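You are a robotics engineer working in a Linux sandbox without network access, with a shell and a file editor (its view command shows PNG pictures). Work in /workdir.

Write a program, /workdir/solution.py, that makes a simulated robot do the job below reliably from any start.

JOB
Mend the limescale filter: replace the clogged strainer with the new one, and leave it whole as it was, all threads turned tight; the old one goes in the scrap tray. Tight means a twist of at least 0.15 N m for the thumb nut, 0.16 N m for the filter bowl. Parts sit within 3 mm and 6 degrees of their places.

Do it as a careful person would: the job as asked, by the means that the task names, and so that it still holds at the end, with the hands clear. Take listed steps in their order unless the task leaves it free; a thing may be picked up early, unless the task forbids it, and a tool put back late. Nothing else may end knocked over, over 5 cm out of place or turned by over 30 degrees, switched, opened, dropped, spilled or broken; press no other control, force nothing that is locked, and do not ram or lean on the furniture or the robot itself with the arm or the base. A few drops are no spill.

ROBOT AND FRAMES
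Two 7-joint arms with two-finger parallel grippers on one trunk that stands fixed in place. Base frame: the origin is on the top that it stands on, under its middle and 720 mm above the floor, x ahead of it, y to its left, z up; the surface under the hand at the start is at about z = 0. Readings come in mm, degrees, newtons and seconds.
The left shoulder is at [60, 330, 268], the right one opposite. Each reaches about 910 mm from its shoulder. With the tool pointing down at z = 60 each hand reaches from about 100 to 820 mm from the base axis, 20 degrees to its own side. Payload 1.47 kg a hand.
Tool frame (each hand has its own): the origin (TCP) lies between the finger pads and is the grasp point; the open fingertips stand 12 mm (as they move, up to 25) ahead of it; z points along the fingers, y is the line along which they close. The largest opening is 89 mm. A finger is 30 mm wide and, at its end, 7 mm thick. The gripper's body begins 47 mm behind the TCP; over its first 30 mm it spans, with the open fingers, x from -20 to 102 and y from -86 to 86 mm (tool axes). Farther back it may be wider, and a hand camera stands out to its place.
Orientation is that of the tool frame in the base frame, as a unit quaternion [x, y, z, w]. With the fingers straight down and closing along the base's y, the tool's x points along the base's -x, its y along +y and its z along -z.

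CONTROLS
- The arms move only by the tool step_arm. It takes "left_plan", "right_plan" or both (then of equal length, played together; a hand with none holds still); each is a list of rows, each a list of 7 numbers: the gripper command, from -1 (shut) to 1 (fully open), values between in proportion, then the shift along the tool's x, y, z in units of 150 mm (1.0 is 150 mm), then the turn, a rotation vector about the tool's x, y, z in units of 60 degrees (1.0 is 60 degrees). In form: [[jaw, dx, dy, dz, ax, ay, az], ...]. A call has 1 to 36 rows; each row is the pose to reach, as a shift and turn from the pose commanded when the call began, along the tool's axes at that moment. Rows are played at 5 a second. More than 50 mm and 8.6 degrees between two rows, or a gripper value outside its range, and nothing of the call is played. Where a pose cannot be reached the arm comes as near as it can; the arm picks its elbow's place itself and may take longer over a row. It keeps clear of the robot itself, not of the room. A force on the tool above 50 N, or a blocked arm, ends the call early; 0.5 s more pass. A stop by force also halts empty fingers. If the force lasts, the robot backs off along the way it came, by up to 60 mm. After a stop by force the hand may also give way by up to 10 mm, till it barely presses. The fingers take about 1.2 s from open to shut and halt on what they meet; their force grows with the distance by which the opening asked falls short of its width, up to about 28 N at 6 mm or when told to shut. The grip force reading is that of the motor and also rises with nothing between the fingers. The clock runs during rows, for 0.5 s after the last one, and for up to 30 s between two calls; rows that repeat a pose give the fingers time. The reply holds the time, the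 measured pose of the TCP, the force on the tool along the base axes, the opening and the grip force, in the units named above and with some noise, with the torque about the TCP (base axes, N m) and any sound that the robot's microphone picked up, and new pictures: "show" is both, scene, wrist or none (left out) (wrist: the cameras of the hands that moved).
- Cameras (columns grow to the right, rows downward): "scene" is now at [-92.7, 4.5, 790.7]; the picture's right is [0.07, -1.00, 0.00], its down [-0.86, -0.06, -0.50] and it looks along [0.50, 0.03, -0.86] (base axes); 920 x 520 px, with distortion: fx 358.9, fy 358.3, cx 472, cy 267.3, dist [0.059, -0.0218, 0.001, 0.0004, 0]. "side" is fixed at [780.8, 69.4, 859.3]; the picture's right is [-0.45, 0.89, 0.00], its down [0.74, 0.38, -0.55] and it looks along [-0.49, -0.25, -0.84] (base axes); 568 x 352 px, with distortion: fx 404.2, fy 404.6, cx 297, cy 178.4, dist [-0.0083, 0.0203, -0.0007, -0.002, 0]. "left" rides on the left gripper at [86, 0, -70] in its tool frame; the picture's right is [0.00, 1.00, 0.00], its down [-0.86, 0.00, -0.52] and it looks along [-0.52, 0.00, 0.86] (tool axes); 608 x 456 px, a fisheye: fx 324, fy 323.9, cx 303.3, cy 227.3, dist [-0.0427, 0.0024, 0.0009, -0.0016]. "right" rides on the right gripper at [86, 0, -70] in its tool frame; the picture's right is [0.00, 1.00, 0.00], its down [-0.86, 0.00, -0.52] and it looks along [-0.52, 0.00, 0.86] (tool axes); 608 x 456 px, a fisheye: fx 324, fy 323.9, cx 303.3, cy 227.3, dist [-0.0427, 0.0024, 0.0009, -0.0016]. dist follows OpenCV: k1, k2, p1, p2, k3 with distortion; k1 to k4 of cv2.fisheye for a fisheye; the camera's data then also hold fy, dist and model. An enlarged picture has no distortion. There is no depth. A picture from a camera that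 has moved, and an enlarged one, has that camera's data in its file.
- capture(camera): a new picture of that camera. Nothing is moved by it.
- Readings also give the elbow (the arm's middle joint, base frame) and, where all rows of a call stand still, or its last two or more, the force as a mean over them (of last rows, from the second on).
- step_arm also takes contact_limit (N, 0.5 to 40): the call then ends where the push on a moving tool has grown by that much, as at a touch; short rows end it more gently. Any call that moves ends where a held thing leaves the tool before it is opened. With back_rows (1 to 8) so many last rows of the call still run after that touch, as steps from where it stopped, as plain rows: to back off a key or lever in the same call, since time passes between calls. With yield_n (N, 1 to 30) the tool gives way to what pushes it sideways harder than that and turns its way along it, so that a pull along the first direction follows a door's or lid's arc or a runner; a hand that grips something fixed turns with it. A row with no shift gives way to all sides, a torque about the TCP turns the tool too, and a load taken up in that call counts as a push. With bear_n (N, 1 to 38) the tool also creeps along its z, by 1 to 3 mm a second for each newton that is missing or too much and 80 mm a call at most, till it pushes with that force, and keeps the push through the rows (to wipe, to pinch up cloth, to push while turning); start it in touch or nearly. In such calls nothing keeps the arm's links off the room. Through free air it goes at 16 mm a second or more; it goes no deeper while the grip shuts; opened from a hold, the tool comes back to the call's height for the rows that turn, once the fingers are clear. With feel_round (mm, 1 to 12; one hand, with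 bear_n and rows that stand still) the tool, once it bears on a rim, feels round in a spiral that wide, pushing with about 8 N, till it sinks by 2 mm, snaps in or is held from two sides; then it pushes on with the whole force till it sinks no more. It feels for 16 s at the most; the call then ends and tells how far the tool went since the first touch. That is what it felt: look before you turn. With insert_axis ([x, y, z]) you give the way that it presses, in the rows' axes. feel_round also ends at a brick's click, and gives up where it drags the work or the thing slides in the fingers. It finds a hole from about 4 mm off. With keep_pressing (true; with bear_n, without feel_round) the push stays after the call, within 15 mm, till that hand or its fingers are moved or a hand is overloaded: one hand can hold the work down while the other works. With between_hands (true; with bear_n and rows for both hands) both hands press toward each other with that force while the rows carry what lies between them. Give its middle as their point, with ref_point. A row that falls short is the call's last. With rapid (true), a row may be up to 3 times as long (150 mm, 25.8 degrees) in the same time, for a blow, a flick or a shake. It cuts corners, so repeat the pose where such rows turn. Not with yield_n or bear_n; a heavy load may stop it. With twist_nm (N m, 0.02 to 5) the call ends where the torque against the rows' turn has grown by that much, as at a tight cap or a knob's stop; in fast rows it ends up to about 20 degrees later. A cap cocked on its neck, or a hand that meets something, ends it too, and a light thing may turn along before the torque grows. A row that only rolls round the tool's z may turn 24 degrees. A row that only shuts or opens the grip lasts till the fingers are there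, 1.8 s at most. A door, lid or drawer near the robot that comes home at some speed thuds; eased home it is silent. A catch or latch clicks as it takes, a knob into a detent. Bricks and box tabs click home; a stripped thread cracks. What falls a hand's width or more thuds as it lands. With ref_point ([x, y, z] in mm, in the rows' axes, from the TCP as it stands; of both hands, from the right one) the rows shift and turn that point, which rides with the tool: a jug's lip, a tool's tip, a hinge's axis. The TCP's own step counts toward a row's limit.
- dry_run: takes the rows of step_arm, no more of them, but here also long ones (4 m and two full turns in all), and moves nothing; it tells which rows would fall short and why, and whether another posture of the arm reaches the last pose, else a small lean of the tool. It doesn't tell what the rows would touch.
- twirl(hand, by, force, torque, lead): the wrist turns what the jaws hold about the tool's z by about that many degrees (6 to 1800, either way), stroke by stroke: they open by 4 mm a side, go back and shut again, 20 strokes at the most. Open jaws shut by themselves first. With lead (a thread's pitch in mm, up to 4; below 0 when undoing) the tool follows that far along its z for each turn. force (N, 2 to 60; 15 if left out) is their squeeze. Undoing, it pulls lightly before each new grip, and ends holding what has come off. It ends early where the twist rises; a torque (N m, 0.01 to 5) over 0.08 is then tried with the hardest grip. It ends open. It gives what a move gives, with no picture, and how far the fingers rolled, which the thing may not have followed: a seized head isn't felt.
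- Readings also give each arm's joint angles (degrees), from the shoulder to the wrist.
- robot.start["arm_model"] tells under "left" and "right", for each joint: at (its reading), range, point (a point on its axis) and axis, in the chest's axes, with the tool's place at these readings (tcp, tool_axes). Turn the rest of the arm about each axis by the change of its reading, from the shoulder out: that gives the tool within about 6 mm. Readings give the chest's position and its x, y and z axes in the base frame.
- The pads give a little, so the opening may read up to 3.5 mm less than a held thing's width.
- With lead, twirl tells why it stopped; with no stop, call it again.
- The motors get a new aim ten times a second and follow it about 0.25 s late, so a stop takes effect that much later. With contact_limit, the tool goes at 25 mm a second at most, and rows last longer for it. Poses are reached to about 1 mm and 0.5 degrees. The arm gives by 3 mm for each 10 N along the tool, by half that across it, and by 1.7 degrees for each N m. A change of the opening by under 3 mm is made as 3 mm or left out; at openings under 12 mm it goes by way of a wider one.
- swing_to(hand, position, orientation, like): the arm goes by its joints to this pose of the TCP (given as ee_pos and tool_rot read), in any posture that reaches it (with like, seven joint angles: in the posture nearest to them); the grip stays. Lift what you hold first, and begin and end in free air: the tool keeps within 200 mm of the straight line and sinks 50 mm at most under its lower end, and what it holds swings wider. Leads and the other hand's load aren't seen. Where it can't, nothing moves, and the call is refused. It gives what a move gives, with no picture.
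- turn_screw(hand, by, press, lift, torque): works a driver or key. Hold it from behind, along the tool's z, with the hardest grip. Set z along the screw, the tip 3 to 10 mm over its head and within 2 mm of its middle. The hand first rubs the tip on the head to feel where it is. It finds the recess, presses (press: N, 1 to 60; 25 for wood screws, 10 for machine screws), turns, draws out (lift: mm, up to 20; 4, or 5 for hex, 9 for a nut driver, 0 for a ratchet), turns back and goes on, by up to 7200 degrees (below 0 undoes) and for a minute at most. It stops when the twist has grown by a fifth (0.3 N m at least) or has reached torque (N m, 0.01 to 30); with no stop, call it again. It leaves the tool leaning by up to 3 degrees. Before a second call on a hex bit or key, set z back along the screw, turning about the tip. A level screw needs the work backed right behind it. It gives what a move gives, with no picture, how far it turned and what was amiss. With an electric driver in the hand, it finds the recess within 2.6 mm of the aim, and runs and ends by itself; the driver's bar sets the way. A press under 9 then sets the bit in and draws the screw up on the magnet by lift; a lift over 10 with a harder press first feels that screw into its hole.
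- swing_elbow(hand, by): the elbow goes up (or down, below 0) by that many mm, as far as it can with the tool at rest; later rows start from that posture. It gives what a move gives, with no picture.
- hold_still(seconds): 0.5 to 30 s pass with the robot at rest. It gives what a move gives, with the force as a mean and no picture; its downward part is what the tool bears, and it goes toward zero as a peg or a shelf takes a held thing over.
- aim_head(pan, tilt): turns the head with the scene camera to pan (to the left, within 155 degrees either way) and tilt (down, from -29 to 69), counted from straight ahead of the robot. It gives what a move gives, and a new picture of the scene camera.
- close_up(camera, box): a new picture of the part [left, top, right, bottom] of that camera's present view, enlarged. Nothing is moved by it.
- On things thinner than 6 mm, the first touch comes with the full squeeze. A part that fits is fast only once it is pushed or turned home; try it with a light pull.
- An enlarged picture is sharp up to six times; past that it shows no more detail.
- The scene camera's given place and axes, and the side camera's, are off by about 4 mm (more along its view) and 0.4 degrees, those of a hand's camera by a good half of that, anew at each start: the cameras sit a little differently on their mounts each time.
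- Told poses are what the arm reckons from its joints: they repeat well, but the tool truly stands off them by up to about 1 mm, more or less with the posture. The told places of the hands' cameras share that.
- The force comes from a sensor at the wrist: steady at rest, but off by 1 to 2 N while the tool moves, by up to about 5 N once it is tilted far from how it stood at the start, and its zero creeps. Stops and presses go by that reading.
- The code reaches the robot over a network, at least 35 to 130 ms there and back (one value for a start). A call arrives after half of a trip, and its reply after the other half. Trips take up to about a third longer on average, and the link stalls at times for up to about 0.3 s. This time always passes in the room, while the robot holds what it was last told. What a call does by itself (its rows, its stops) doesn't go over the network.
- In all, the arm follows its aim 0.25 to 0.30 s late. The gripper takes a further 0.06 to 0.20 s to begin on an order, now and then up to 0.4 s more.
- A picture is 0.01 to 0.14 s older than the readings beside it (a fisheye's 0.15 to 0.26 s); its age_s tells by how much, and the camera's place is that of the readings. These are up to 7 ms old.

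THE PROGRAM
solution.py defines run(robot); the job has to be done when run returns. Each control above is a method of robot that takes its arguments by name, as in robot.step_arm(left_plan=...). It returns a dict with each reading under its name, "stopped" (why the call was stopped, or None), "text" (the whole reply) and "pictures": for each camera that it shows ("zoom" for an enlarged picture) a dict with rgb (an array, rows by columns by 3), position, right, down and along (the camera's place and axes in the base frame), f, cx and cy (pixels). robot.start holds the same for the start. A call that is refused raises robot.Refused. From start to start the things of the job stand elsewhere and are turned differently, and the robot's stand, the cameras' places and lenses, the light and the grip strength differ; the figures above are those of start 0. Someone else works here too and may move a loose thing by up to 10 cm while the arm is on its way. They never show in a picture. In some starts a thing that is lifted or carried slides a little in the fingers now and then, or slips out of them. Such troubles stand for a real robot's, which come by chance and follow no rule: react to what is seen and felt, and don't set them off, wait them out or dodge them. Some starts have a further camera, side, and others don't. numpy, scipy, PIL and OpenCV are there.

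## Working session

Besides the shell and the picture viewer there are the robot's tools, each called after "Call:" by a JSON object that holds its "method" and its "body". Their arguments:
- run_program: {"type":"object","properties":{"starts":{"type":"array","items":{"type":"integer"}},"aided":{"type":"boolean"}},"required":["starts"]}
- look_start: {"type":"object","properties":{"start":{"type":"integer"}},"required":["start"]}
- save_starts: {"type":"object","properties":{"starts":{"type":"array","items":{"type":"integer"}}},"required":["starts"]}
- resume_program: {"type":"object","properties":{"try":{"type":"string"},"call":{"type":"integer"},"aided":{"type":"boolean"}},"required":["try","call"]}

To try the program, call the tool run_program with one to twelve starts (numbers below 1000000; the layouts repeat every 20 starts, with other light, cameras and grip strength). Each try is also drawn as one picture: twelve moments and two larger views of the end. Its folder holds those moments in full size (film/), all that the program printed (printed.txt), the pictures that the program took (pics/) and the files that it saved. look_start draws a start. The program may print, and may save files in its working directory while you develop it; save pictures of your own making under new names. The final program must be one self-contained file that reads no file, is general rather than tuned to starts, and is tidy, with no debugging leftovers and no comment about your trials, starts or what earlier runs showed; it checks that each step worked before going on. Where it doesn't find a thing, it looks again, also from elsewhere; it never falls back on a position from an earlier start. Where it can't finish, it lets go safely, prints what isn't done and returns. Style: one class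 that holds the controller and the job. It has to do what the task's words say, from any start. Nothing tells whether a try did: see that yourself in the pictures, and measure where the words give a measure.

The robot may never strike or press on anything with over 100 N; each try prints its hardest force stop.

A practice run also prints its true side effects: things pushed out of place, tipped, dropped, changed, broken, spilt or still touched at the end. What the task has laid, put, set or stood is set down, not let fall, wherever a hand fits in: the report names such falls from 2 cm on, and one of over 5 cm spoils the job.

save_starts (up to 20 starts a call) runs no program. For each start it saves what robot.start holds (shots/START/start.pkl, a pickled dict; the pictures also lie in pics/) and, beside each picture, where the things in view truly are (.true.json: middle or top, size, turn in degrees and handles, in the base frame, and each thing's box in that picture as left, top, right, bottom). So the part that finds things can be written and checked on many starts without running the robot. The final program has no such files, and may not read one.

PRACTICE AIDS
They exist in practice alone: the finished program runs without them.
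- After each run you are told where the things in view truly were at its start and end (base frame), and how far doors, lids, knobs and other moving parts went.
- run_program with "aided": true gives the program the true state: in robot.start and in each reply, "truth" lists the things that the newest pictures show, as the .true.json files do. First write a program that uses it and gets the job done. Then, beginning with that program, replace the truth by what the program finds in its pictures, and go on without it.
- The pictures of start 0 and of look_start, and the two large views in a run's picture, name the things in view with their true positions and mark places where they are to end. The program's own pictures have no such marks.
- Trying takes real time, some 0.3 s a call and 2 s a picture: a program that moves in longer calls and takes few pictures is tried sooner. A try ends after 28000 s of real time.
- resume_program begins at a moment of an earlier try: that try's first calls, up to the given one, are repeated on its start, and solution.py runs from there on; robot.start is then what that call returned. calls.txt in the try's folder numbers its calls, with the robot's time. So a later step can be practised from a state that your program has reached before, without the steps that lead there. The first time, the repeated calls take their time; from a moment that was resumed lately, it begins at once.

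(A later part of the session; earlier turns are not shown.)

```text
72 tight t 128.4 [372.6, -112.5, 134.1] phi 37.7 e [-0.4  0.5 -0.1] [0.  0.  0.7] F [1.0, 0.5, 0.0] M [0.0, 0.15, 0.24] gap 28.4 27.9 q [17, -9, 18, 143, 4, 46, -7]  []
      T ('thumb nut', [373.0, -113.0, 114.0], -34.0, 0) ('filter head', [373.0, -113.0, 60.0], -32.0, 0)
73 tight t 129.5 [372.6, -112.5, 134.1] phi 35.7 e [-0.4  0.5 -0.1] [0.  0.  0.9] F [1.1, -0.2, -0.1] M [0.18, 0.23, 0.27] gap 28.4 28.2 q [16, -9, 18, 143, 4, 46, -5]  []
      T ('thumb nut', [373.0, -113.0, 114.0], -36.0, 0) ('filter head', [373.0, -113.0, 60.0], -32.0, 0)
74 tight t 130.5 [372.6, -112.6, 134.1] phi 33.7 e [-0.4  0.4 -0.1] [0.1 0.  0.9] F [0.9, 0.1, -0.2] M [0.12, 0.2, 0.39] gap 28.4 28.2 q [16, -9, 18, 143, 4, 46, -3]  []
      T ('thumb nut', [373.0, -113.0, 114.0], -38.0, 0) ('filter head', [373.0, -113.0, 60.0], -32.0, 0)
75 tight t 131.6 [372.6, -112.5, 134.1] phi 31.7 e [-0.4  0.5 -0.1] [0.  0.  0.9] F [0.9, -0.2, -0.1] M [0.14, 0.21, 0.27] gap 28.4 28.0 q [16, -9, 19, 143, 4, 46, -1]  []
      T ('thumb nut', [373.0, -113.0, 114.0], -40.0, 0) ('filter head', [373.0, -113.0, 60.0], -32.0, 0)
76 grip t 132.8 [372.6, -112.6, 134.1] phi 31.7 e [-0.4  0.4 -0.1] [0.1 0.  0.3] F [0.8, 0.1, 0.0] M [-0.02, 0.12, 0.01] gap 45.4 0.0 q [16, -9, 19, 143, 4, 46, 0]  []
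77 go t 133.9 [372.9, -112.9, 200.0] phi 31.7 e [-0.1  0.1  0. ] [ 0.  -0.1  0.3] F [0.6, 0.6, 0.0] M [-0.09, 0.08, 0.0] gap 45.4 0.0 q [16, -16, 17, 138, 6, 58, -2]  []

start 7: the program ran to its end; ended at 139 s after 86 calls; force stops 0; side effects: none; picture: runs/007_start7/film.png
truly, at the start (base frame, mm): filter head middle [325.0, -34.0, 60.0], turned -28.0 degrees; new strainer middle [169.0, 33.0, 16.0], turned -42.0 degrees; spacer disc middle [325.0, -34.0, 60.0], turned -28.0 degrees; carbon cartridge middle [325.0, -34.0, 75.0], turned -28.0 degrees; softener cartridge middle [325.0, -34.0, 97.0], turned -28.0 degrees; thumb nut middle [325.0, -34.0, 114.0], turned -28.0 degrees; filter bowl middle [325.0, -34.0, 84.0], turned -28.0 degrees; clogged strainer middle [325.0, -34.0, 45.0], turned -28.0 degrees; filter scrap tray top [531.0, -280.0, 5.0], turned -51.0 degrees; limescale filter leaflet middle [516.0, 93.0, 133.0], turned -46.0 degrees; scrap tray middle [531.0, -280.0, 13.0], turned -51.0 degrees; spares tray middle [169.0, 33.0, 8.0], turned -42.0 degrees
truly, at the end (base frame, mm): filter head middle [326.0, -34.0, 60.0], turned -28.0 degrees; new strainer middle [169.0, 33.0, 16.0], turned -42.0 degrees; spacer disc middle [325.0, -34.0, 60.0], turned -29.0 degrees; carbon cartridge middle [325.0, -34.0, 75.0], turned -29.0 degrees; softener cartridge middle [325.0, -34.0, 97.0], turned -29.0 degrees; thumb nut middle [326.0, -34.0, 114.0], turned -30.0 degrees; filter bowl middle [190.0, -110.0, 58.0], turned -46.0 degrees; clogged strainer middle [325.0, -34.0, 45.0], turned -29.0 degrees; filter scrap tray top [531.0, -280.0, 5.0], turned -51.0 degrees; limescale filter leaflet middle [516.0, 93.0, 133.0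], turned -46.0 degrees; spares tray middle [169.0, 33.0, 8.0], turned -42.0 degrees; scrap tray middle [531.0, -280.0, 13.0], turned -51.0 degrees
.5] phi 49.1 e [ 0.  -0.4 -0.1] [0.  0.  0.2] F [0.1, 0.5, -0.4] M [0.13, 0.19, 0.19] gap 28.5 23.1 q [27, -6, 21, 140, 3, 46, -4]  []
      T ('thumb nut', [326.0, -34.0, 114.0], -23.0, 0) ('filter head', [326.0, -34.0, 60.0], -28.0, 0)
69 tight t 121.2 [325.0, -34.4, 134.5] phi 48.8 e [ 0.  -0.4 -0.1] [0.  0.  0.1] F [-0.3, 0.9, -0.1] M [-0.06, 0.04, 0.19] gap 28.5 22.9 q [27, -6, 21, 140, 3, 46, -3]  []
      T ('thumb nut', [326.0, -34.0, 114.0], -24.0, 0) ('filter head', [326.0, -34.0, 60.0], -28.0, 0)
70 tight t 122.2 [324.9, -34.4, 134.5] phi 48.5 e [-0.1 -0.4 -0.1] [0.  0.  0.4] F [0.3, 0.4, -0.3] M [-0.22, -0.07, -0.01] gap 28.5 22.8 q [27, -6, 21, 140, 3, 46, -3]  []
      T ('thumb nut', [326.0, -34.0, 114.0], -24.0, 0) ('filter head', [326.0, -34.0, 60.0], -28.0, 0)
71 tight t 123.2 [324.9, -34.4, 134.5] phi 48.2 e [-0.1 -0.4 -0.1] [0.  0.  0.3] F [0.4, 0.4, -0.3] M [0.04, 0.18, 0.04] gap 28.5 23.1 q [27, -6, 21, 140, 3, 46, -3]  []
      T ('thumb nut', [326.0, -34.0, 114.0], -24.0, 0) ('filter head', [326.0, -34.0, 60.0], -28.0, 0)
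72 tight t 124.2 [324.9, -34.4, 134.5] phi 47.9 e [-0.1 -0.4 -0.1] [0.  0.  0.2] F [-0.2, 0.8, -0.3] M [-0.12, -0.03, 0.2] gap 28.5 22.9 q [27, -6, 21, 140, 3, 46, -2]  []
      T ('thumb nut', [326.0, -34.0, 114.0], -24.0, 0) ('filter head', [326.0, -34.0, 60.0], -28.0, 0)
73 tight t 125.2 [324.9, -34.4, 134.5] phi 45.9 e [-0.1 -0.4 -0.1] [0.  0.  0.3] F [0.4, 0.7, 0.0] M [-0.17, -0.08, 0.18] gap 28.5 22.8 q [27, -6, 21, 140, 3, 46, -1]  []
      T ('thumb nut', [326.0, -34.0, 114.0], -26.0, 0) ('filter head', [326.0, -34.0, 60.0], -28.0, 0)
74 tight t 126.2 [324.9, -34.4, 134.4] phi 43.9 e [-0.1 -0.4 -0.2] [0.  0.  0.5] F [0.0, 0.2, 0.0] M [0.1, 0.13, 0.22] gap 28.5 23.3 q [27, -6, 21, 140, 3, 46, 1]  []
      T ('thumb nut', [326.0, -34.0, 114.0], -28.0, 0) ('filter head', [326.0, -34.0, 60.0], -28.0, 0)
75 tight t 127.2 [324.9, -34.2, 134.5] phi 41.9 e [-0.1 -0.2 -0.1] [-0.1 -0.   0.6] F [-0.1, 0.1, -0.2] M [-0.16, -0.17, 0.11] gap 28.5 22.8 q [27, -6, 22, 140, 3, 46, 3]  []
      T ('thumb nut', [326.0, -34.0, 114.0], -30.0, 0) ('filter head', [326.0, -34.0, 60.0], -28.0, 0)
76 grip t 128.6 [324.9, -34.2, 134.5] phi 41.9 e [-0.1 -0.2 -0.1] [ 0.   0.  -0.1] F [-0.1, 0.1, -0.1] M [-0.01, -0.02, 0.0] gap 45.2 0.1 q [26, -6, 22, 140, 3, 46, 4]  []
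77 go t 129.6 [324.6, -34.7, 200.3] phi 41.9 e [-0.4 -0.7  0.3] [ 0.  -0.1 -0.1] F [0.3, 0.2, -0.3] M [-0.03, 0.04, 0.0] gap 45.2 0.0 q [27, -13, 20, 135, 5, 58, 2]  []

start 9: the program ran to its end; ended at 143 s after 86 calls; force stops 0; side effects: none; picture: runs/007_start9/film.png
truly, at the start (base frame, mm): filter head middle [217.0, 132.0, 60.0], turned -128.0 degrees; new strainer middle [240.0, 322.0, 16.0], turned -95.0 degrees; spacer disc middle [217.0, 132.0, 60.0], turned -128.0 degrees; carbon cartridge middle [217.0, 132.0, 75.0], turned -128.0 degrees; softener cartridge middle [217.0, 132.0, 97.0], turned -128.0 degrees; thumb nut middle [217.0, 132.0, 114.0], turned -128.0 degrees; filter bowl middle [217.0, 132.0, 84.0], turned -128.0 degrees; clogged strainer middle [217.0, 132.0, 45.0], turned -128.0 degrees; filter scrap tray top [267.0, -125.0, 5.0], turned -90.0 degrees; limescale filter leaflet middle [507.0, 77.0, 133.0], turned -97.0 degrees; spares tray middle [240.0, 322.0, 8.0], turned -95.0 degrees; scrap tray middle [267.0, -125.0, 13.0], turned -90.0 degrees
truly, at the end (base frame, mm): filter head middle [217.0, 132.0, 60.0], turned -128.0 degrees; new strainer middle [240.0, 322.0, 16.0], turned -95.0 degrees; spacer disc middle [217.0, 132.0, 60.0], turned -128.0 degrees; carbon cartridge middle [217.0, 132.0, 75.0], turned -128.0 degrees; softener cartridge middle [217.0, 132.0, 97.0], turned -128.0 degrees; thumb nut middle [217.0, 132.0, 114.0], turned -129.0 degrees; filter bowl middle [299.0, -11.0, 58.0], turned 154.0 degrees; clogged strainer middle [217.0, 132.0, 45.0], turned -128.0 degrees; filter scrap tray top [267.0, -125.0, 5.0], turned -90.0 degrees; spares tray middle [240.0, 322.0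, 8.0], turned -95.0 degrees; limescale filter leaflet middle [507.0, 77.0, 133.0], turned -97.0 degrees; scrap tray middle [267.0, -125.0, 13.0], turned -90.0 degrees
0.1  0.3] F [0.7, -0.2, 0.3] M [0.06, 0.29, 0.05] gap 28.1 28.2 q [1, 40, 80, 118, -45, 63, 30]  []
      T ('thumb nut', [217.0, 132.0, 114.0], -123.0, 0) ('filter head', [217.0, 132.0, 60.0], -128.0, 0)
69 tight t 125.5 [216.6, 131.5, 134.1] phi 71.9 e [-0.4 -0.5 -0.1] [-0.1  0.2  0.3] F [0.9, 0.0, 0.5] M [-0.06, 0.21, 0.11] gap 28.1 28.0 q [1, 40, 80, 118, -45, 63, 30]  []
      T ('thumb nut', [217.0, 132.0, 114.0], -124.0, 0) ('filter head', [217.0, 132.0, 60.0], -128.0, 0)
70 tight t 126.5 [216.6, 131.5, 134.1] phi 71.6 e [-0.4 -0.5 -0.1] [-0.1  0.2  0.4] F [0.2, 0.2, 0.3] M [-0.1, 0.0, 0.16] gap 28.1 28.1 q [1, 40, 80, 118, -45, 63, 30]  []
      T ('thumb nut', [217.0, 132.0, 114.0], -124.0, 0) ('filter head', [217.0, 132.0, 60.0], -128.0, 0)
71 tight t 127.5 [216.6, 131.5, 134.0] phi 71.3 e [-0.4 -0.5 -0.2] [-0.1  0.2  0.4] F [0.4, -0.1, 0.2] M [0.0, 0.14, 0.08] gap 28.1 28.2 q [1, 40, 80, 118, -45, 63, 31]  []
      T ('thumb nut', [217.0, 132.0, 114.0], -124.0, 0) ('filter head', [217.0, 132.0, 60.0], -128.0, 0)
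72 tight t 128.5 [216.6, 131.5, 134.0] phi 71.0 e [-0.4 -0.5 -0.2] [-0.1  0.2  0.4] F [0.2, 0.3, -0.1] M [-0.03, -0.06, 0.1] gap 28.1 27.5 q [1, 40, 80, 118, -45, 63, 31]  []
      T ('thumb nut', [217.0, 132.0, 114.0], -124.0, 0) ('filter head', [217.0, 132.0, 60.0], -128.0, 0)
73 tight t 129.5 [216.6, 131.5, 134.0] phi 69.0 e [-0.4 -0.5 -0.2] [-0.1  0.2  0.6] F [0.4, 0.1, 0.1] M [-0.07, -0.01, 0.23] gap 28.1 28.1 q [1, 39, 80, 118, -44, 63, 33]  []
      T ('thumb nut', [217.0, 132.0, 114.0], -126.0, 0) ('filter head', [217.0, 132.0, 60.0], -128.0, 0)
74 tight t 130.5 [216.6, 131.5, 134.0] phi 67.0 e [-0.4 -0.5 -0.2] [-0.1  0.2  0.5] F [0.5, 1.1, -0.2] M [0.0, 0.05, 0.25] gap 28.1 27.9 q [1, 39, 80, 118, -44, 62, 34]  []
      T ('thumb nut', [217.0, 132.0, 114.0], -128.0, 0) ('filter head', [217.0, 132.0, 60.0], -128.0, 0)
75 tight t 131.5 [216.6, 131.5, 134.0] phi 65.0 e [-0.4 -0.5 -0.2] [-0.1  0.2  0.6] F [0.7, 0.0, 0.8] M [-0.08, 0.14, 0.23] gap 28.1 28.2 q [1, 38, 80, 118, -43, 62, 36]  []
      T ('thumb nut', [217.0, 132.0, 114.0], -129.0, 0) ('filter head', [217.0, 132.0, 60.0], -128.0, 0)
76 grip t 132.7 [216.6, 131.4, 134.0] phi 65.0 e [-0.4 -0.6 -0.2] [-0.1  0.2  0.2] F [0.6, 0.2, -0.2] M [-0.03, 0.09, 0.0] gap 45.2 0.0 q [1, 38, 79, 118, -43, 62, 36]  []
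77 go t 133.7 [216.8, 131.9, 200.1] phi 65.0 e [-0.2 -0.1  0.1] [-0.1  0.1  0.2] F [0.6, 0.3, -0.2] M [-0.06, 0.08, 0.01] gap 45.2 0.0 q [-4, 35, 88, 113, -38, 70, 34]  []

start 10: the program ran to its end; ended at 143 s after 86 calls; force stops 0; side effects: none; picture: runs/007_start10/film.png
truly, at the start (base frame, mm): filter head middle [295.0, -76.0, 60.0], turned -68.0 degrees; new strainer middle [176.0, 53.0, 16.0], turned -47.0 degrees; spacer disc middle [295.0, -76.0, 60.0], turned -68.0 degrees; carbon cartridge middle [295.0, -76.0, 75.0], turned -68.0 degrees; softener cartridge middle [295.0, -76.0, 97.0], turned -68.0 degrees; thumb nut middle [295.0, -76.0, 114.0], turned -68.0 degrees; filter bowl middle [295.0, -76.0, 84.0], turned -68.0 degrees; clogged strainer middle [295.0, -76.0, 45.0], turned -68.0 degrees; filter scrap tray top [488.0, -267.0, 5.0], turned -45.0 degrees; limescale filter leaflet middle [508.0, 72.0, 133.0], turned -50.0 degrees; scrap tray middle [488.0, -267.0, 13.0], turned -45.0 degrees; spares tray middle [176.0, 53.0, 8.0], turned -47.0 degrees
truly, at the end (base frame, mm): filter head middle [295.0, -76.0, 60.0], turned -68.0 degrees; new strainer middle [176.0, 53.0, 16.0], turned -47.0 degrees; spacer disc middle [295.0, -76.0, 60.0], turned -68.0 degrees; carbon cartridge middle [294.0, -76.0, 75.0], turned -68.0 degrees; softener cartridge middle [294.0, -76.0, 97.0], turned -68.0 degrees; thumb nut middle [295.0, -76.0, 114.0], turned -70.0 degrees; filter bowl middle [189.0, -110.0, 58.0], turned -86.0 degrees; clogged strainer middle [295.0, -76.0, 45.0], turned -68.0 degrees; filter scrap tray top [488.0, -267.0, 5.0], turned -45.0 degrees; spares tray middle [176.0, 53.0, 8.0], turned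 -47.0 degrees; limescale filter leaflet middle [508.0, 72.0, 133.0], turned -50.0 degrees; scrap tray middle [488.0, -267.0, 13.0], turned -45.0 degrees
.7] phi 42.4 e [0.2 0.  0. ] [0.4 0.2 0.5] F [0.2, 0.0, 0.3] M [-0.09, -0.04, -0.01] gap 27.9 27.5 q [8, -20, 40, 150, 18, 48, -10]  []
      T ('thumb nut', [295.0, -76.0, 114.0], -64.0, 0) ('filter head', [295.0, -76.0, 60.0], -68.0, 0)
69 tight t 125.2 [295.2, -76.0, 133.7] phi 42.1 e [0.2 0.  0. ] [0.3 0.1 0.4] F [0.0, 0.1, 0.4] M [-0.03, 0.0, 0.19] gap 27.9 28.6 q [8, -20, 40, 150, 18, 48, -9]  []
      T ('thumb nut', [295.0, -76.0, 114.0], -64.0, 0) ('filter head', [295.0, -76.0, 60.0], -68.0, 0)
70 tight t 126.2 [295.2, -76.0, 133.6] phi 41.8 e [ 0.2  0.  -0.1] [0.3 0.1 0.5] F [0.5, 0.6, 0.3] M [-0.1, -0.1, 0.05] gap 27.9 28.1 q [8, -20, 40, 150, 18, 48, -9]  []
      T ('thumb nut', [295.0, -76.0, 114.0], -64.0, 0) ('filter head', [295.0, -76.0, 60.0], -68.0, 0)
71 tight t 127.2 [295.2, -76.0, 133.6] phi 41.5 e [ 0.2  0.  -0.1] [0.3 0.1 0.5] F [-0.3, -0.3, 0.8] M [-0.16, -0.1, 0.0] gap 27.9 27.9 q [8, -20, 40, 150, 18, 48, -9]  []
      T ('thumb nut', [295.0, -76.0, 114.0], -64.0, 0) ('filter head', [295.0, -76.0, 60.0], -68.0, 0)
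72 tight t 128.2 [295.2, -76.0, 133.6] phi 41.2 e [ 0.2  0.  -0.1] [0.3 0.1 0.4] F [-0.3, 0.4, 0.4] M [-0.2, -0.19, 0.05] gap 27.9 27.8 q [8, -20, 40, 150, 18, 48, -8]  []
      T ('thumb nut', [295.0, -76.0, 114.0], -65.0, 0) ('filter head', [295.0, -76.0, 60.0], -68.0, 0)
73 tight t 129.2 [295.2, -76.0, 133.6] phi 39.2 e [ 0.2  0.  -0.1] [0.3 0.1 0.6] F [0.0, -0.6, 0.3] M [-0.03, -0.03, -0.01] gap 27.9 28.1 q [7, -20, 40, 150, 18, 48, -7]  []
      T ('thumb nut', [295.0, -76.0, 114.0], -66.0, 0) ('filter head', [295.0, -76.0, 60.0], -68.0, 0)
74 tight t 130.2 [295.2, -76.0, 133.6] phi 37.2 e [ 0.2  0.  -0.1] [0.3 0.1 0.7] F [-0.2, -0.9, 0.3] M [0.06, 0.01, 0.11] gap 27.9 28.2 q [7, -20, 40, 150, 18, 48, -5]  []
      T ('thumb nut', [295.0, -76.0, 114.0], -68.0, 0) ('filter head', [295.0, -76.0, 60.0], -68.0, 0)
75 tight t 131.2 [295.1, -76.0, 133.6] phi 35.2 e [ 0.1  0.  -0.1] [0.3 0.1 0.5] F [-0.1, -0.5, 0.6] M [0.0, 0.02, 0.17] gap 27.9 27.9 q [7, -21, 41, 150, 18, 48, -3]  []
      T ('thumb nut', [295.0, -76.0, 114.0], -70.0, 0) ('filter head', [295.0, -76.0, 60.0], -68.0, 0)
76 grip t 132.4 [295.1, -75.9, 133.6] phi 35.2 e [ 0.1  0.1 -0.1] [0.3 0.1 0. ] F [-0.1, 0.0, 0.2] M [-0.01, -0.01, 0.0] gap 45.3 0.1 q [6, -21, 41, 150, 18, 48, -2]  []
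77 go t 133.4 [294.7, -76.8, 200.1] phi 35.2 e [-0.3 -0.8  0.1] [ 0.4 -0.   0. ] F [-0.2, -0.2, -0.1] M [0.03, -0.04, 0.0] gap 45.3 0.1 q [8, -28, 36, 143, 19, 61, -4]  []

start 12: the program ran to its end; ended at 148 s after 86 calls; force stops 0; side effects: none; picture: runs/007_start12/film.png
truly, at the start (base frame, mm): filter head middle [381.0, -80.0, 60.0], turned -69.0 degrees; new strainer middle [177.0, 67.0, 16.0], turned -44.0 degrees; spacer disc middle [381.0, -80.0, 60.0], turned -69.0 degrees; carbon cartridge middle [381.0, -80.0, 75.0], turned -69.0 degrees; softener cartridge middle [381.0, -80.0, 97.0], turned -69.0 degrees; thumb nut middle [381.0, -80.0, 114.0], turned -69.0 degrees; filter bowl middle [381.0, -80.0, 84.0], turned -69.0 degrees; clogged strainer middle [381.0, -80.0, 45.0], turned -69.0 degrees; filter scrap tray top [498.0, -253.0, 5.0], turned -41.0 degrees; limescale filter leaflet middle [516.0, 79.0, 133.0], turned -49.0 degrees; scrap tray middle [498.0, -253.0, 13.0], turned -41.0 degrees; spares tray middle [177.0, 67.0, 8.0], turned -44.0 degrees
truly, at the end (base frame, mm): filter head middle [381.0, -80.0, 60.0], turned -69.0 degrees; new strainer middle [177.0, 67.0, 16.0], turned -44.0 degrees; spacer disc middle [381.0, -80.0, 60.0], turned -69.0 degrees; carbon cartridge middle [381.0, -80.0, 75.0], turned -69.0 degrees; softener cartridge middle [381.0, -79.0, 97.0], turned -68.0 degrees; thumb nut middle [381.0, -80.0, 114.0], turned -77.0 degrees; filter bowl middle [191.0, -109.0, 58.0], turned -77.0 degrees; clogged strainer middle [381.0, -80.0, 45.0], turned -69.0 degrees; filter scrap tray top [498.0, -253.0, 5.0], turned -41.0 degrees; limescale filter leaflet middle [516.0, 79.0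, 133.0], turned -49.0 degrees; scrap tray middle [498.0, -253.0, 13.0], turned -41.0 degrees; spares tray middle [177.0, 67.0, 8.0], turned -44.0 degrees
-80.1, 133.8] phi 31.3 e [-0.1 -0.1 -0.2] [0.  0.  0.4] F [0.2, -0.6, 0.0] M [0.2, 0.02, 0.05] gap 28.0 28.3 q [12, -5, 26, 138, 3, 46, 4]  []
      T ('thumb nut', [381.0, -80.0, 114.0], -72.0, 0) ('filter head', [381.0, -80.0, 60.0], -69.0, 0)
69 tight t 130.7 [380.9, -80.1, 133.8] phi 31.0 e [-0.1 -0.1 -0.2] [0.1 0.  0.4] F [0.1, -0.6, -0.1] M [0.03, -0.06, 0.02] gap 28.0 27.2 q [11, -5, 26, 138, 3, 46, 4]  []
      T ('thumb nut', [381.0, -80.0, 114.0], -72.0, 0) ('filter head', [381.0, -80.0, 60.0], -69.0, 0)
70 tight t 131.7 [380.9, -80.1, 133.8] phi 30.7 e [-0.1 -0.1 -0.2] [0.1 0.  0.5] F [-0.1, 0.3, -0.2] M [-0.14, -0.07, 0.2] gap 28.0 28.3 q [11, -5, 26, 138, 3, 46, 4]  []
      T ('thumb nut', [381.0, -80.0, 114.0], -72.0, 0) ('filter head', [381.0, -80.0, 60.0], -69.0, 0)
71 tight t 132.7 [380.9, -80.1, 133.8] phi 30.4 e [-0.1 -0.1 -0.2] [0.1 0.  0.6] F [-0.7, 0.1, 0.3] M [0.04, -0.03, 0.32] gap 28.0 28.0 q [11, -5, 26, 138, 3, 46, 5]  []
      T ('thumb nut', [381.0, -80.0, 114.0], -72.0, 0) ('filter head', [381.0, -80.0, 60.0], -69.0, 0)
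72 tight t 133.7 [380.9, -80.1, 133.8] phi 30.1 e [-0.1 -0.1 -0.2] [0.1 0.  0.3] F [0.1, -0.9, 0.4] M [0.05, 0.0, 0.18] gap 28.0 27.4 q [11, -5, 26, 138, 3, 46, 5]  []
      T ('thumb nut', [381.0, -80.0, 114.0], -73.0, 0) ('filter head', [381.0, -80.0, 60.0], -69.0, 0)
73 tight t 134.7 [380.9, -80.0, 133.8] phi 28.1 e [-0.1  0.  -0.2] [0.1 0.  0.9] F [0.2, -0.2, 0.5] M [-0.12, -0.05, 0.36] gap 28.0 28.4 q [11, -5, 26, 138, 3, 46, 7]  []
      T ('thumb nut', [381.0, -80.0, 114.0], -74.0, 0) ('filter head', [381.0, -80.0, 60.0], -69.0, 0)
74 tight t 135.7 [380.9, -80.0, 133.7] phi 26.1 e [-0.1  0.  -0.3] [0.  0.  0.7] F [0.5, -1.0, 0.4] M [0.01, 0.02, 0.27] gap 28.5 27.3 q [11, -5, 26, 138, 3, 46, 9]  []
      T ('thumb nut', [381.0, -80.0, 114.0], -75.0, 0) ('filter head', [381.0, -80.0, 60.0], -69.0, 0)
75 tight t 136.7 [380.9, -80.0, 133.7] phi 24.1 e [-0.1  0.  -0.3] [0.  0.  0.7] F [0.3, -0.6, 0.0] M [0.19, -0.01, 0.41] gap 28.5 28.0 q [11, -5, 27, 138, 3, 46, 11]  []
      T ('thumb nut', [381.0, -80.0, 114.0], -77.0, 0) ('filter head', [381.0, -80.0, 60.0], -69.0, 0)
76 grip t 137.9 [380.9, -80.0, 133.7] phi 24.1 e [-0.1  0.  -0.3] [0.  0.  0.3] F [-0.1, -0.2, -0.1] M [0.03, -0.02, 0.0] gap 45.1 0.0 q [11, -5, 27, 138, 3, 46, 11]  []
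77 go t 138.9 [380.9, -80.2, 200.6] phi 24.1 e [-0.1 -0.2  0.6] [ 0.  -0.2  0.1] F [-0.1, 0.0, 0.2] M [-0.01, -0.01, -0.01] gap 45.1 0.0 q [12, -11, 25, 133, 6, 58, 9]  []

start 13: the program ran to its end; ended at 143 s after 86 calls; force stops 0; side effects: none; picture: runs/007_start13/film.png
truly, at the start (base frame, mm): filter head middle [215.0, 144.0, 60.0], turned -100.0 degrees; new strainer middle [297.0, 338.0, 16.0], turned -73.0 degrees; spacer disc middle [215.0, 144.0, 60.0], turned -100.0 degrees; carbon cartridge middle [215.0, 144.0, 75.0], turned -100.0 degrees; softener cartridge middle [215.0, 144.0, 97.0], turned -100.0 degrees; thumb nut middle [215.0, 144.0, 114.0], turned -100.0 degrees; filter bowl middle [215.0, 144.0, 84.0], turned -100.0 degrees; clogged strainer middle [215.0, 144.0, 45.0], turned -100.0 degrees; filter scrap tray top [328.0, -106.0, 5.0], turned -98.0 degrees; limescale filter leaflet middle [577.0, 164.0, 133.0], turned -90.0 degrees; scrap tray middle [328.0, -106.0, 13.0], turned -98.0 degrees; spares tray middle [297.0, 338.0, 8.0], turned -73.0 degrees
truly, at the end (base frame, mm): filter head middle [215.0, 144.0, 60.0], turned -100.0 degrees; new strainer middle [297.0, 338.0, 16.0], turned -73.0 degrees; spacer disc middle [215.0, 144.0, 60.0], turned -100.0 degrees; carbon cartridge middle [215.0, 144.0, 75.0], turned -100.0 degrees; softener cartridge middle [215.0, 144.0, 97.0], turned -100.0 degrees; thumb nut middle [215.0, 144.0, 114.0], turned -103.0 degrees; filter bowl middle [299.0, -10.0, 58.0], turned -178.0 degrees; clogged strainer middle [215.0, 144.0, 45.0], turned -100.0 degrees; filter scrap tray top [328.0, -106.0, 5.0], turned -98.0 degrees; spares tray middle [297.0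, 338.0, 8.0], turned -73.0 degrees; scrap tray middle [328.0, -106.0, 13.0], turned -98.0 degrees; limescale filter leaflet middle [577.0, 164.0, 133.0], turned -90.0 degrees
0.1 -0.1] [-0.   0.3  0.5] F [-0.1, 0.6, 0.2] M [-0.06, 0.0, 0.06] gap 28.1 26.0 q [4, 40, 78, 115, -45, 63, 34]  []
      T ('thumb nut', [215.0, 144.0, 114.0], -98.0, 0) ('filter head', [215.0, 144.0, 60.0], -100.0, 0)
69 tight t 125.0 [215.7, 144.1, 134.1] phi 67.5 e [ 0.7  0.1 -0.1] [-0.   0.3  0.5] F [0.2, 0.3, 0.2] M [-0.05, 0.09, 0.16] gap 28.1 26.3 q [4, 40, 78, 115, -45, 63, 35]  []
      T ('thumb nut', [215.0, 144.0, 114.0], -98.0, 0) ('filter head', [215.0, 144.0, 60.0], -100.0, 0)
70 tight t 126.0 [215.7, 144.1, 134.1] phi 67.2 e [ 0.7  0.1 -0.1] [-0.   0.3  0.6] F [0.1, 0.0, 0.6] M [-0.04, 0.01, 0.17] gap 28.1 25.5 q [4, 40, 78, 115, -45, 63, 35]  []
      T ('thumb nut', [215.0, 144.0, 114.0], -98.0, 0) ('filter head', [215.0, 144.0, 60.0], -100.0, 0)
71 tight t 127.0 [215.7, 144.1, 134.1] phi 66.9 e [ 0.7  0.1 -0.1] [-0.   0.3  0.5] F [-0.3, -0.1, 0.8] M [-0.1, -0.08, 0.22] gap 28.1 25.6 q [4, 40, 78, 116, -44, 63, 35]  []
      T ('thumb nut', [215.0, 144.0, 114.0], -98.0, 0) ('filter head', [215.0, 144.0, 60.0], -100.0, 0)
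72 tight t 128.0 [215.7, 144.1, 134.1] phi 66.6 e [ 0.7  0.1 -0.1] [0.  0.2 0.6] F [-0.4, 0.4, 0.2] M [-0.08, -0.18, 0.2] gap 28.1 25.8 q [4, 40, 78, 116, -44, 63, 36]  []
      T ('thumb nut', [215.0, 144.0, 114.0], -99.0, 0) ('filter head', [215.0, 144.0, 60.0], -100.0, 0)
73 tight t 129.0 [215.7, 144.1, 134.1] phi 64.6 e [ 0.7  0.1 -0.1] [0.  0.2 0.8] F [0.3, 0.0, 0.6] M [-0.05, 0.09, 0.18] gap 28.1 25.4 q [4, 40, 78, 116, -44, 63, 37]  []
      T ('thumb nut', [215.0, 144.0, 114.0], -100.0, 0) ('filter head', [215.0, 144.0, 60.0], -100.0, 0)
74 tight t 130.0 [215.8, 144.1, 134.1] phi 62.6 e [ 0.8  0.1 -0.1] [0.  0.2 0.9] F [0.4, 0.4, 0.2] M [-0.07, 0.01, 0.24] gap 28.1 25.6 q [4, 39, 78, 116, -44, 63, 39]  []
      T ('thumb nut', [215.0, 144.0, 114.0], -102.0, 0) ('filter head', [215.0, 144.0, 60.0], -100.0, 0)
75 tight t 131.0 [215.8, 144.2, 134.1] phi 60.6 e [ 0.8  0.2 -0.1] [0.  0.2 0.8] F [0.4, 0.1, 0.6] M [-0.05, 0.04, 0.27] gap 28.1 26.0 q [4, 39, 77, 116, -43, 62, 40]  []
      T ('thumb nut', [215.0, 144.0, 114.0], -103.0, 0) ('filter head', [215.0, 144.0, 60.0], -100.0, 0)
76 grip t 132.2 [215.8, 144.2, 134.1] phi 60.6 e [ 0.8  0.2 -0.1] [0.1 0.1 0.3] F [-0.1, 0.0, 0.3] M [-0.01, -0.01, 0.0] gap 45.1 0.1 q [4, 39, 77, 116, -43, 62, 41]  []
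77 go t 133.2 [215.6, 143.2, 200.0] phi 60.6 e [ 0.6 -0.8  0. ] [-0.2  0.   0.1] F [0.3, 0.0, 0.3] M [-0.01, 0.03, 0.0] gap 45.1 0.0 q [0, 35, 85, 111, -38, 71, 38]  []

start 15: the program ran to its end; ended at 141 s after 86 calls; force stops 0; side effects: none; picture: runs/007_start15/film.png
truly, at the start (base frame, mm): filter head middle [417.0, -71.0, 60.0], turned -74.0 degrees; new strainer middle [377.0, 204.0, 16.0], turned -88.0 degrees; spacer disc middle [417.0, -71.0, 60.0], turned -74.0 degrees; carbon cartridge middle [417.0, -71.0, 75.0], turned -74.0 degrees; softener cartridge middle [417.0, -71.0, 97.0], turned -74.0 degrees; thumb nut middle [417.0, -71.0, 114.0], turned -74.0 degrees; filter bowl middle [417.0, -71.0, 84.0], turned -74.0 degrees; clogged strainer middle [417.0, -71.0, 45.0], turned -74.0 degrees; filter scrap tray top [376.0, -242.0, 5.0], turned -86.0 degrees; spares tray middle [377.0, 204.0, 8.0], turned -88.0 degrees; limescale filter leaflet middle [617.0, -13.0, 133.0], turned -94.0 degrees; scrap tray middle [376.0, -242.0, 13.0], turned -86.0 degrees
truly, at the end (base frame, mm): filter head middle [417.0, -71.0, 60.0], turned -69.0 degrees; new strainer middle [377.0, 204.0, 16.0], turned -88.0 degrees; spacer disc middle [417.0, -71.0, 60.0], turned -69.0 degrees; carbon cartridge middle [417.0, -71.0, 75.0], turned -69.0 degrees; softener cartridge middle [417.0, -71.0, 97.0], turned -69.0 degrees; thumb nut middle [417.0, -71.0, 114.0], turned -69.0 degrees; filter bowl middle [417.0, -71.0, 90.0], turned -11.0 degrees; clogged strainer middle [417.0, -71.0, 45.0], turned -69.0 degrees; filter scrap tray top [376.0, -242.0, 5.0], turned -86.0 degrees; limescale filter leaflet middle [617.0, -13.0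, 133.0], turned -94.0 degrees; scrap tray middle [376.0, -242.0, 13.0], turned -86.0 degrees; spares tray middle [377.0, 204.0, 8.0], turned -88.0 degrees
  0.2  0.2] [-0.   0.1  0.2] F [-2.6, -1.2, 1.9] M [0.08, 0.04, 0.03] gap 35.6 27.5 q [-16, -1, 51, 130, 1, 51, 20]  []
      T ('thumb nut', [417.0, -71.0, 114.0], -69.0, 0) ('filter head', [417.0, -71.0, 60.0], -69.0, 0)
69 tight t 122.7 [415.8, -70.8, 158.8] phi 14.9 e [-1.2  0.2  0.2] [0.  0.  0.2] F [-2.2, -1.0, 1.9] M [0.09, 0.26, 0.02] gap 35.6 27.8 q [-15, -1, 51, 130, 1, 51, 20]  []
      T ('thumb nut', [417.0, -71.0, 114.0], -69.0, 0) ('filter head', [417.0, -71.0, 60.0], -69.0, 0)
70 tight t 123.7 [415.8, -70.8, 158.8] phi 14.6 e [-1.2  0.2  0.2] [-0.   0.1  0. ] F [-2.8, -1.3, 1.6] M [0.1, 0.01, 0.03] gap 35.6 28.3 q [-15, -1, 51, 130, 1, 51, 21]  []
      T ('thumb nut', [417.0, -71.0, 114.0], -69.0, 0) ('filter head', [417.0, -71.0, 60.0], -69.0, 0)
71 tight t 124.7 [415.9, -70.8, 158.8] phi 14.3 e [-1.1  0.2  0.2] [-0.   0.1  0.3] F [-2.7, -1.2, 1.8] M [0.09, 0.03, 0.02] gap 35.6 28.3 q [-15, -1, 51, 130, 1, 51, 21]  []
      T ('thumb nut', [417.0, -71.0, 114.0], -69.0, 0) ('filter head', [417.0, -71.0, 60.0], -69.0, 0)
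72 tight t 125.7 [415.9, -70.8, 158.8] phi 14.0 e [-1.1  0.2  0.2] [-0.   0.1  0.3] F [-3.1, -1.4, 1.8] M [0.11, -0.01, 0.03] gap 35.6 27.6 q [-15, -1, 51, 130, 1, 51, 21]  []
      T ('thumb nut', [417.0, -71.0, 114.0], -69.0, 0) ('filter head', [417.0, -71.0, 60.0], -69.0, 0)
73 tight t 126.8 [415.8, -70.7, 158.8] phi 12.0 e [-1.2  0.3  0.2] [0.  0.  0.2] F [-2.6, -1.0, 2.0] M [0.11, 0.22, 0.03] gap 35.6 28.1 q [-15, -1, 51, 130, 1, 51, 23]  []
      T ('thumb nut', [417.0, -71.0, 114.0], -69.0, 0) ('filter head', [417.0, -71.0, 60.0], -69.0, 0)
74 tight t 127.8 [415.8, -70.7, 158.8] phi 10.0 e [-1.2  0.3  0.2] [-0.   0.1  0.1] F [-2.8, -1.0, 1.9] M [0.09, 0.03, 0.03] gap 35.6 27.7 q [-15, -1, 51, 130, 1, 51, 25]  []
      T ('thumb nut', [417.0, -71.0, 114.0], -69.0, 0) ('filter head', [417.0, -71.0, 60.0], -69.0, 0)
75 tight t 128.8 [415.8, -70.6, 158.8] phi 8.0 e [-1.2  0.4  0.2] [-0.   0.1  0.1] F [-3.0, -0.9, 1.7] M [0.07, 0.01, 0.03] gap 35.6 28.0 q [-15, -1, 51, 130, 1, 51, 27]  []
      T ('thumb nut', [417.0, -71.0, 114.0], -69.0, 0) ('filter head', [417.0, -71.0, 60.0], -69.0, 0)
76 grip t 130.1 [417.2, -71.1, 158.9] phi 8.0 e [ 0.2 -0.1  0.3] [-0.   0.1  0.1] F [0.7, -0.5, 0.3] M [0.08, 0.1, -0.01] gap 45.6 0.0 q [-15, -1, 51, 129, 1, 51, 27]  []
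77 go t 130.9 [417.1, -71.0, 199.8] phi 8.0 e [ 0.1  0.  -0.2] [0.1 0.  0.1] F [0.4, -0.4, 0.4] M [0.04, 0.05, -0.01] gap 45.6 0.2 q [-15, -6, 50, 126, 5, 58, 24]  []

start 16: the program ran to its end; ended at 141 s after 86 calls; force stops 0; side effects: none; picture: runs/007_start16/film.png
truly, at the start (base frame, mm): filter head middle [346.0, -2.0, 60.0], turned -46.0 degrees; new strainer middle [163.0, 52.0, 16.0], turned -64.0 degrees; spacer disc middle [346.0, -2.0, 60.0], turned -46.0 degrees; carbon cartridge middle [346.0, -2.0, 75.0], turned -46.0 degrees; softener cartridge middle [346.0, -2.0, 97.0], turned -46.0 degrees; thumb nut middle [346.0, -2.0, 114.0], turned -46.0 degrees; filter bowl middle [346.0, -2.0, 84.0], turned -46.0 degrees; clogged strainer middle [346.0, -2.0, 45.0], turned -46.0 degrees; filter scrap tray top [456.0, -213.0, 5.0], turned -47.0 degrees; limescale filter leaflet middle [490.0, 116.0, 133.0], turned -46.0 degrees; scrap tray middle [456.0, -213.0, 13.0], turned -47.0 degrees; wet flannel middle [903.0, -483.0, 55.0], its own corners [[980.0, -381.0, 43.0], [915.0, -440.0, 43.0], [821.0, -609.0, 43.0], [1001.0, -517.0, 44.0]], 49% lying open; spares tray middle [163.0, 52.0, 8.0], turned -64.0 degrees; damp guest towel middle [724.0, -721.0, 55.0], its own corners [[767.0, -635.0, 43.0], [658.0, -666.0, 43.0], [677.0, -898.0, 43.0], [867.0, -728.0, 44.0]], 49% lying open
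truly, at the end (base frame, mm): filter head middle [346.0, -2.0, 60.0], turned -46.0 degrees; new strainer middle [163.0, 52.0, 16.0], turned -64.0 degrees; spacer disc middle [346.0, -2.0, 60.0], turned -46.0 degrees; carbon cartridge middle [346.0, -2.0, 75.0], turned -46.0 degrees; softener cartridge middle [346.0, -2.0, 97.0], turned -46.0 degrees; thumb nut middle [346.0, -2.0, 114.0], turned -50.0 degrees; filter bowl middle [190.0, -110.0, 58.0], turned -65.0 degrees; clogged strainer middle [346.0, -2.0, 45.0], turned -46.0 degrees; filter scrap tray top [456.0, -213.0, 5.0], turned -47.0 degrees; limescale filter leaflet middle [490.0, 116.0, 133.0], turned -46.0 degrees; spares tray middle [163.0, 52.0, 8.0], turned -64.0 degrees; scrap tray middle [456.0, -213.0, 13.0], turned -47.0 degrees
  0.1 -0.1] [-0.1  0.1  0.4] F [0.7, -0.5, 0.0] M [0.1, 0.19, 0.03] gap 28.9 28.0 q [-50, -63, 82, 127, 64, 80, -49]  []
      T ('thumb nut', [346.0, -2.0, 114.0], -43.0, 0) ('filter head', [346.0, -2.0, 60.0], -46.0, 0)
69 tight t 123.2 [345.5, -1.9, 133.4] phi 52.5 e [-0.5  0.1 -0.1] [-0.1  0.1  0.5] F [0.0, -0.3, 0.0] M [-0.02, -0.06, 0.22] gap 28.9 27.7 q [-50, -63, 82, 127, 64, 80, -49]  []
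      T ('thumb nut', [346.0, -2.0, 114.0], -44.0, 0) ('filter head', [346.0, -2.0, 60.0], -46.0, 0)
70 tight t 124.2 [345.5, -1.9, 133.4] phi 52.2 e [-0.5  0.1 -0.1] [-0.1  0.1  0.4] F [0.5, -0.5, -0.1] M [0.2, 0.21, 0.11] gap 28.9 28.2 q [-50, -63, 82, 127, 64, 80, -48]  []
      T ('thumb nut', [346.0, -2.0, 114.0], -44.0, 0) ('filter head', [346.0, -2.0, 60.0], -46.0, 0)
71 tight t 125.2 [345.5, -1.9, 133.4] phi 51.9 e [-0.5  0.1 -0.1] [-0.1  0.1  0.4] F [0.3, 0.4, 0.2] M [-0.19, -0.15, 0.19] gap 28.9 27.6 q [-50, -63, 82, 127, 64, 80, -48]  []
      T ('thumb nut', [346.0, -2.0, 114.0], -44.0, 0) ('filter head', [346.0, -2.0, 60.0], -46.0, 0)
72 tight t 126.2 [345.5, -1.9, 133.4] phi 51.6 e [-0.5  0.1 -0.1] [-0.   0.1  0.5] F [-0.4, -0.2, 0.3] M [-0.08, -0.11, 0.18] gap 28.9 27.9 q [-50, -63, 82, 127, 64, 80, -48]  []
      T ('thumb nut', [346.0, -2.0, 114.0], -44.0, 0) ('filter head', [346.0, -2.0, 60.0], -46.0, 0)
73 tight t 127.2 [345.5, -1.9, 133.4] phi 49.6 e [-0.5  0.1 -0.1] [-0.   0.1  0.4] F [0.3, -0.3, 0.2] M [0.04, 0.01, 0.29] gap 28.9 28.3 q [-50, -63, 82, 127, 64, 80, -46]  []
      T ('thumb nut', [346.0, -2.0, 114.0], -46.0, 0) ('filter head', [346.0, -2.0, 60.0], -46.0, 0)
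74 tight t 128.2 [345.5, -1.9, 133.3] phi 47.6 e [-0.5  0.1 -0.2] [0.1 0.2 0.5] F [0.9, -0.7, 0.2] M [0.12, 0.21, 0.14] gap 28.9 28.0 q [-50, -63, 82, 127, 64, 80, -44]  []
      T ('thumb nut', [346.0, -2.0, 114.0], -48.0, 0) ('filter head', [346.0, -2.0, 60.0], -46.0, 0)
75 tight t 129.2 [345.6, -1.9, 133.3] phi 45.6 e [-0.4  0.1 -0.2] [0.1 0.2 0.7] F [0.3, 0.0, 0.2] M [-0.09, -0.04, 0.39] gap 28.9 27.9 q [-50, -64, 82, 127, 64, 80, -42]  []
      T ('thumb nut', [346.0, -2.0, 114.0], -50.0, 0) ('filter head', [346.0, -2.0, 60.0], -46.0, 0)
76 grip t 130.4 [345.6, -1.9, 133.3] phi 45.6 e [-0.4  0.1 -0.2] [0.1 0.2 0.2] F [0.3, 0.0, 0.1] M [0.0, 0.04, -0.01] gap 44.8 0.1 q [-50, -64, 82, 127, 64, 80, -42]  []
77 go t 131.4 [345.8, -1.7, 200.6] phi 45.6 e [-0.2  0.3  0.6] [0.  0.  0.2] F [0.3, 0.1, 0.0] M [0.0, 0.04, -0.01] gap 44.8 0.1 q [-49, -61, 74, 122, 57, 87, -40]  []

start 17: the program ran to its end; ended at 141 s after 86 calls; force stops 0; side effects: none; picture: runs/007_start17/film.png
truly, at the start (base frame, mm): filter head middle [406.0, -51.0, 60.0], turned -97.0 degrees; new strainer middle [354.0, 178.0, 16.0], turned -102.0 degrees; spacer disc middle [406.0, -51.0, 60.0], turned -97.0 degrees; carbon cartridge middle [406.0, -51.0, 75.0], turned -97.0 degrees; softener cartridge middle [406.0, -51.0, 97.0], turned -97.0 degrees; thumb nut middle [406.0, -51.0, 114.0], turned -97.0 degrees; filter bowl middle [406.0, -51.0, 84.0], turned -97.0 degrees; clogged strainer middle [406.0, -51.0, 45.0], turned -97.0 degrees; filter scrap tray top [360.0, -227.0, 5.0], turned -86.0 degrees; scrap tray middle [360.0, -227.0, 13.0], turned -86.0 degrees; spares tray middle [354.0, 178.0, 8.0], turned -102.0 degrees; limescale filter leaflet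 middle [635.0, -20.0, 133.0], turned -91.0 degrees; wet flannel middle [497.0, -730.0, 55.0], its own corners [[623.0, -712.0, 43.0], [536.0, -708.0, 43.0], [350.0, -761.0, 43.0], [543.0, -824.0, 44.0]], 49% lying open
truly, at the end (base frame, mm): filter head middle [406.0, -51.0, 60.0], turned -97.0 degrees; new strainer middle [354.0, 178.0, 16.0], turned -102.0 degrees; spacer disc middle [405.0, -51.0, 60.0], turned -97.0 degrees; carbon cartridge middle [405.0, -51.0, 75.0], turned -97.0 degrees; softener cartridge middle [405.0, -50.0, 97.0], turned -97.0 degrees; thumb nut middle [406.0, -51.0, 114.0], turned -103.0 degrees; filter bowl middle [189.0, -110.0, 58.0], turned -106.0 degrees; clogged strainer middle [405.0, -51.0, 45.0], turned -97.0 degrees; filter scrap tray top [360.0, -227.0, 5.0], turned -86.0 degrees; limescale filter leaflet middle [635.0, -20.0, 133.0], turned -91.0 degrees; scrap tray middle [360.0, -227.0, 13.0], turned -86.0 degrees; spares tray middle [354.0, 178.0, 8.0], turned -102.0 degrees
[0.2 0.2 0.5] F [0.4, -0.6, 0.0] M [0.14, 0.09, 0.13] gap 28.1 24.2 q [-62, -15, 99, 130, 20, 50, -13]  []
      T ('thumb nut', [406.0, -51.0, 114.0], -98.0, 0) ('filter head', [406.0, -51.0, 60.0], -97.0, 0)
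69 tight t 123.4 [405.0, -50.7, 133.8] phi 35.6 e [-1.   0.3 -0.1] [0.2 0.2 0.6] F [0.0, -0.6, 0.5] M [0.03, 0.0, 0.26] gap 28.1 24.3 q [-62, -15, 99, 130, 20, 50, -13]  []
      T ('thumb nut', [406.0, -51.0, 114.0], -98.0, 0) ('filter head', [406.0, -51.0, 60.0], -97.0, 0)
70 tight t 124.4 [405.0, -50.7, 133.8] phi 35.3 e [-1.   0.3 -0.1] [0.2 0.2 0.7] F [0.2, -0.8, -0.1] M [0.17, 0.09, 0.11] gap 28.1 24.1 q [-62, -16, 99, 130, 21, 50, -12]  []
      T ('thumb nut', [406.0, -51.0, 114.0], -98.0, 0) ('filter head', [406.0, -51.0, 60.0], -97.0, 0)
71 tight t 125.4 [405.0, -50.7, 133.8] phi 35.0 e [-1.   0.3 -0.1] [0.2 0.1 0.8] F [0.4, -0.7, 0.0] M [0.27, 0.09, 0.16] gap 28.1 24.2 q [-62, -16, 98, 130, 21, 50, -12]  []
      T ('thumb nut', [406.0, -51.0, 114.0], -98.0, 0) ('filter head', [406.0, -51.0, 60.0], -97.0, 0)
72 tight t 126.4 [405.0, -50.7, 133.8] phi 34.7 e [-1.   0.3 -0.1] [0.2 0.2 0.5] F [0.0, -0.6, 0.6] M [-0.16, -0.03, 0.29] gap 28.1 23.7 q [-62, -16, 98, 130, 21, 50, -12]  []
      T ('thumb nut', [406.0, -51.0, 114.0], -99.0, 0) ('filter head', [406.0, -51.0, 60.0], -97.0, 0)
73 tight t 127.4 [405.0, -50.7, 133.8] phi 32.7 e [-1.   0.3 -0.1] [0.2 0.1 0.8] F [0.4, -0.4, 0.0] M [0.07, -0.1, 0.31] gap 28.1 24.1 q [-61, -16, 98, 130, 21, 50, -10]  []
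      T ('thumb nut', [406.0, -51.0, 114.0], -100.0, 0) ('filter head', [406.0, -51.0, 60.0], -97.0, 0)
74 tight t 128.4 [404.9, -50.7, 133.8] phi 30.7 e [-1.1  0.3 -0.1] [0.1 0.  0.8] F [0.2, -0.4, 0.0] M [-0.03, 0.03, 0.37] gap 28.1 24.1 q [-61, -16, 98, 130, 22, 50, -9]  []
      T ('thumb nut', [406.0, -51.0, 114.0], -102.0, 0) ('filter head', [406.0, -51.0, 60.0], -97.0, 0)
75 tight t 129.4 [404.9, -50.7, 133.8] phi 28.7 e [-1.1  0.3 -0.1] [0.2 0.1 1.1] F [0.5, -0.2, -0.3] M [-0.07, 0.03, 0.41] gap 28.1 24.1 q [-61, -17, 98, 130, 22, 50, -8]  []
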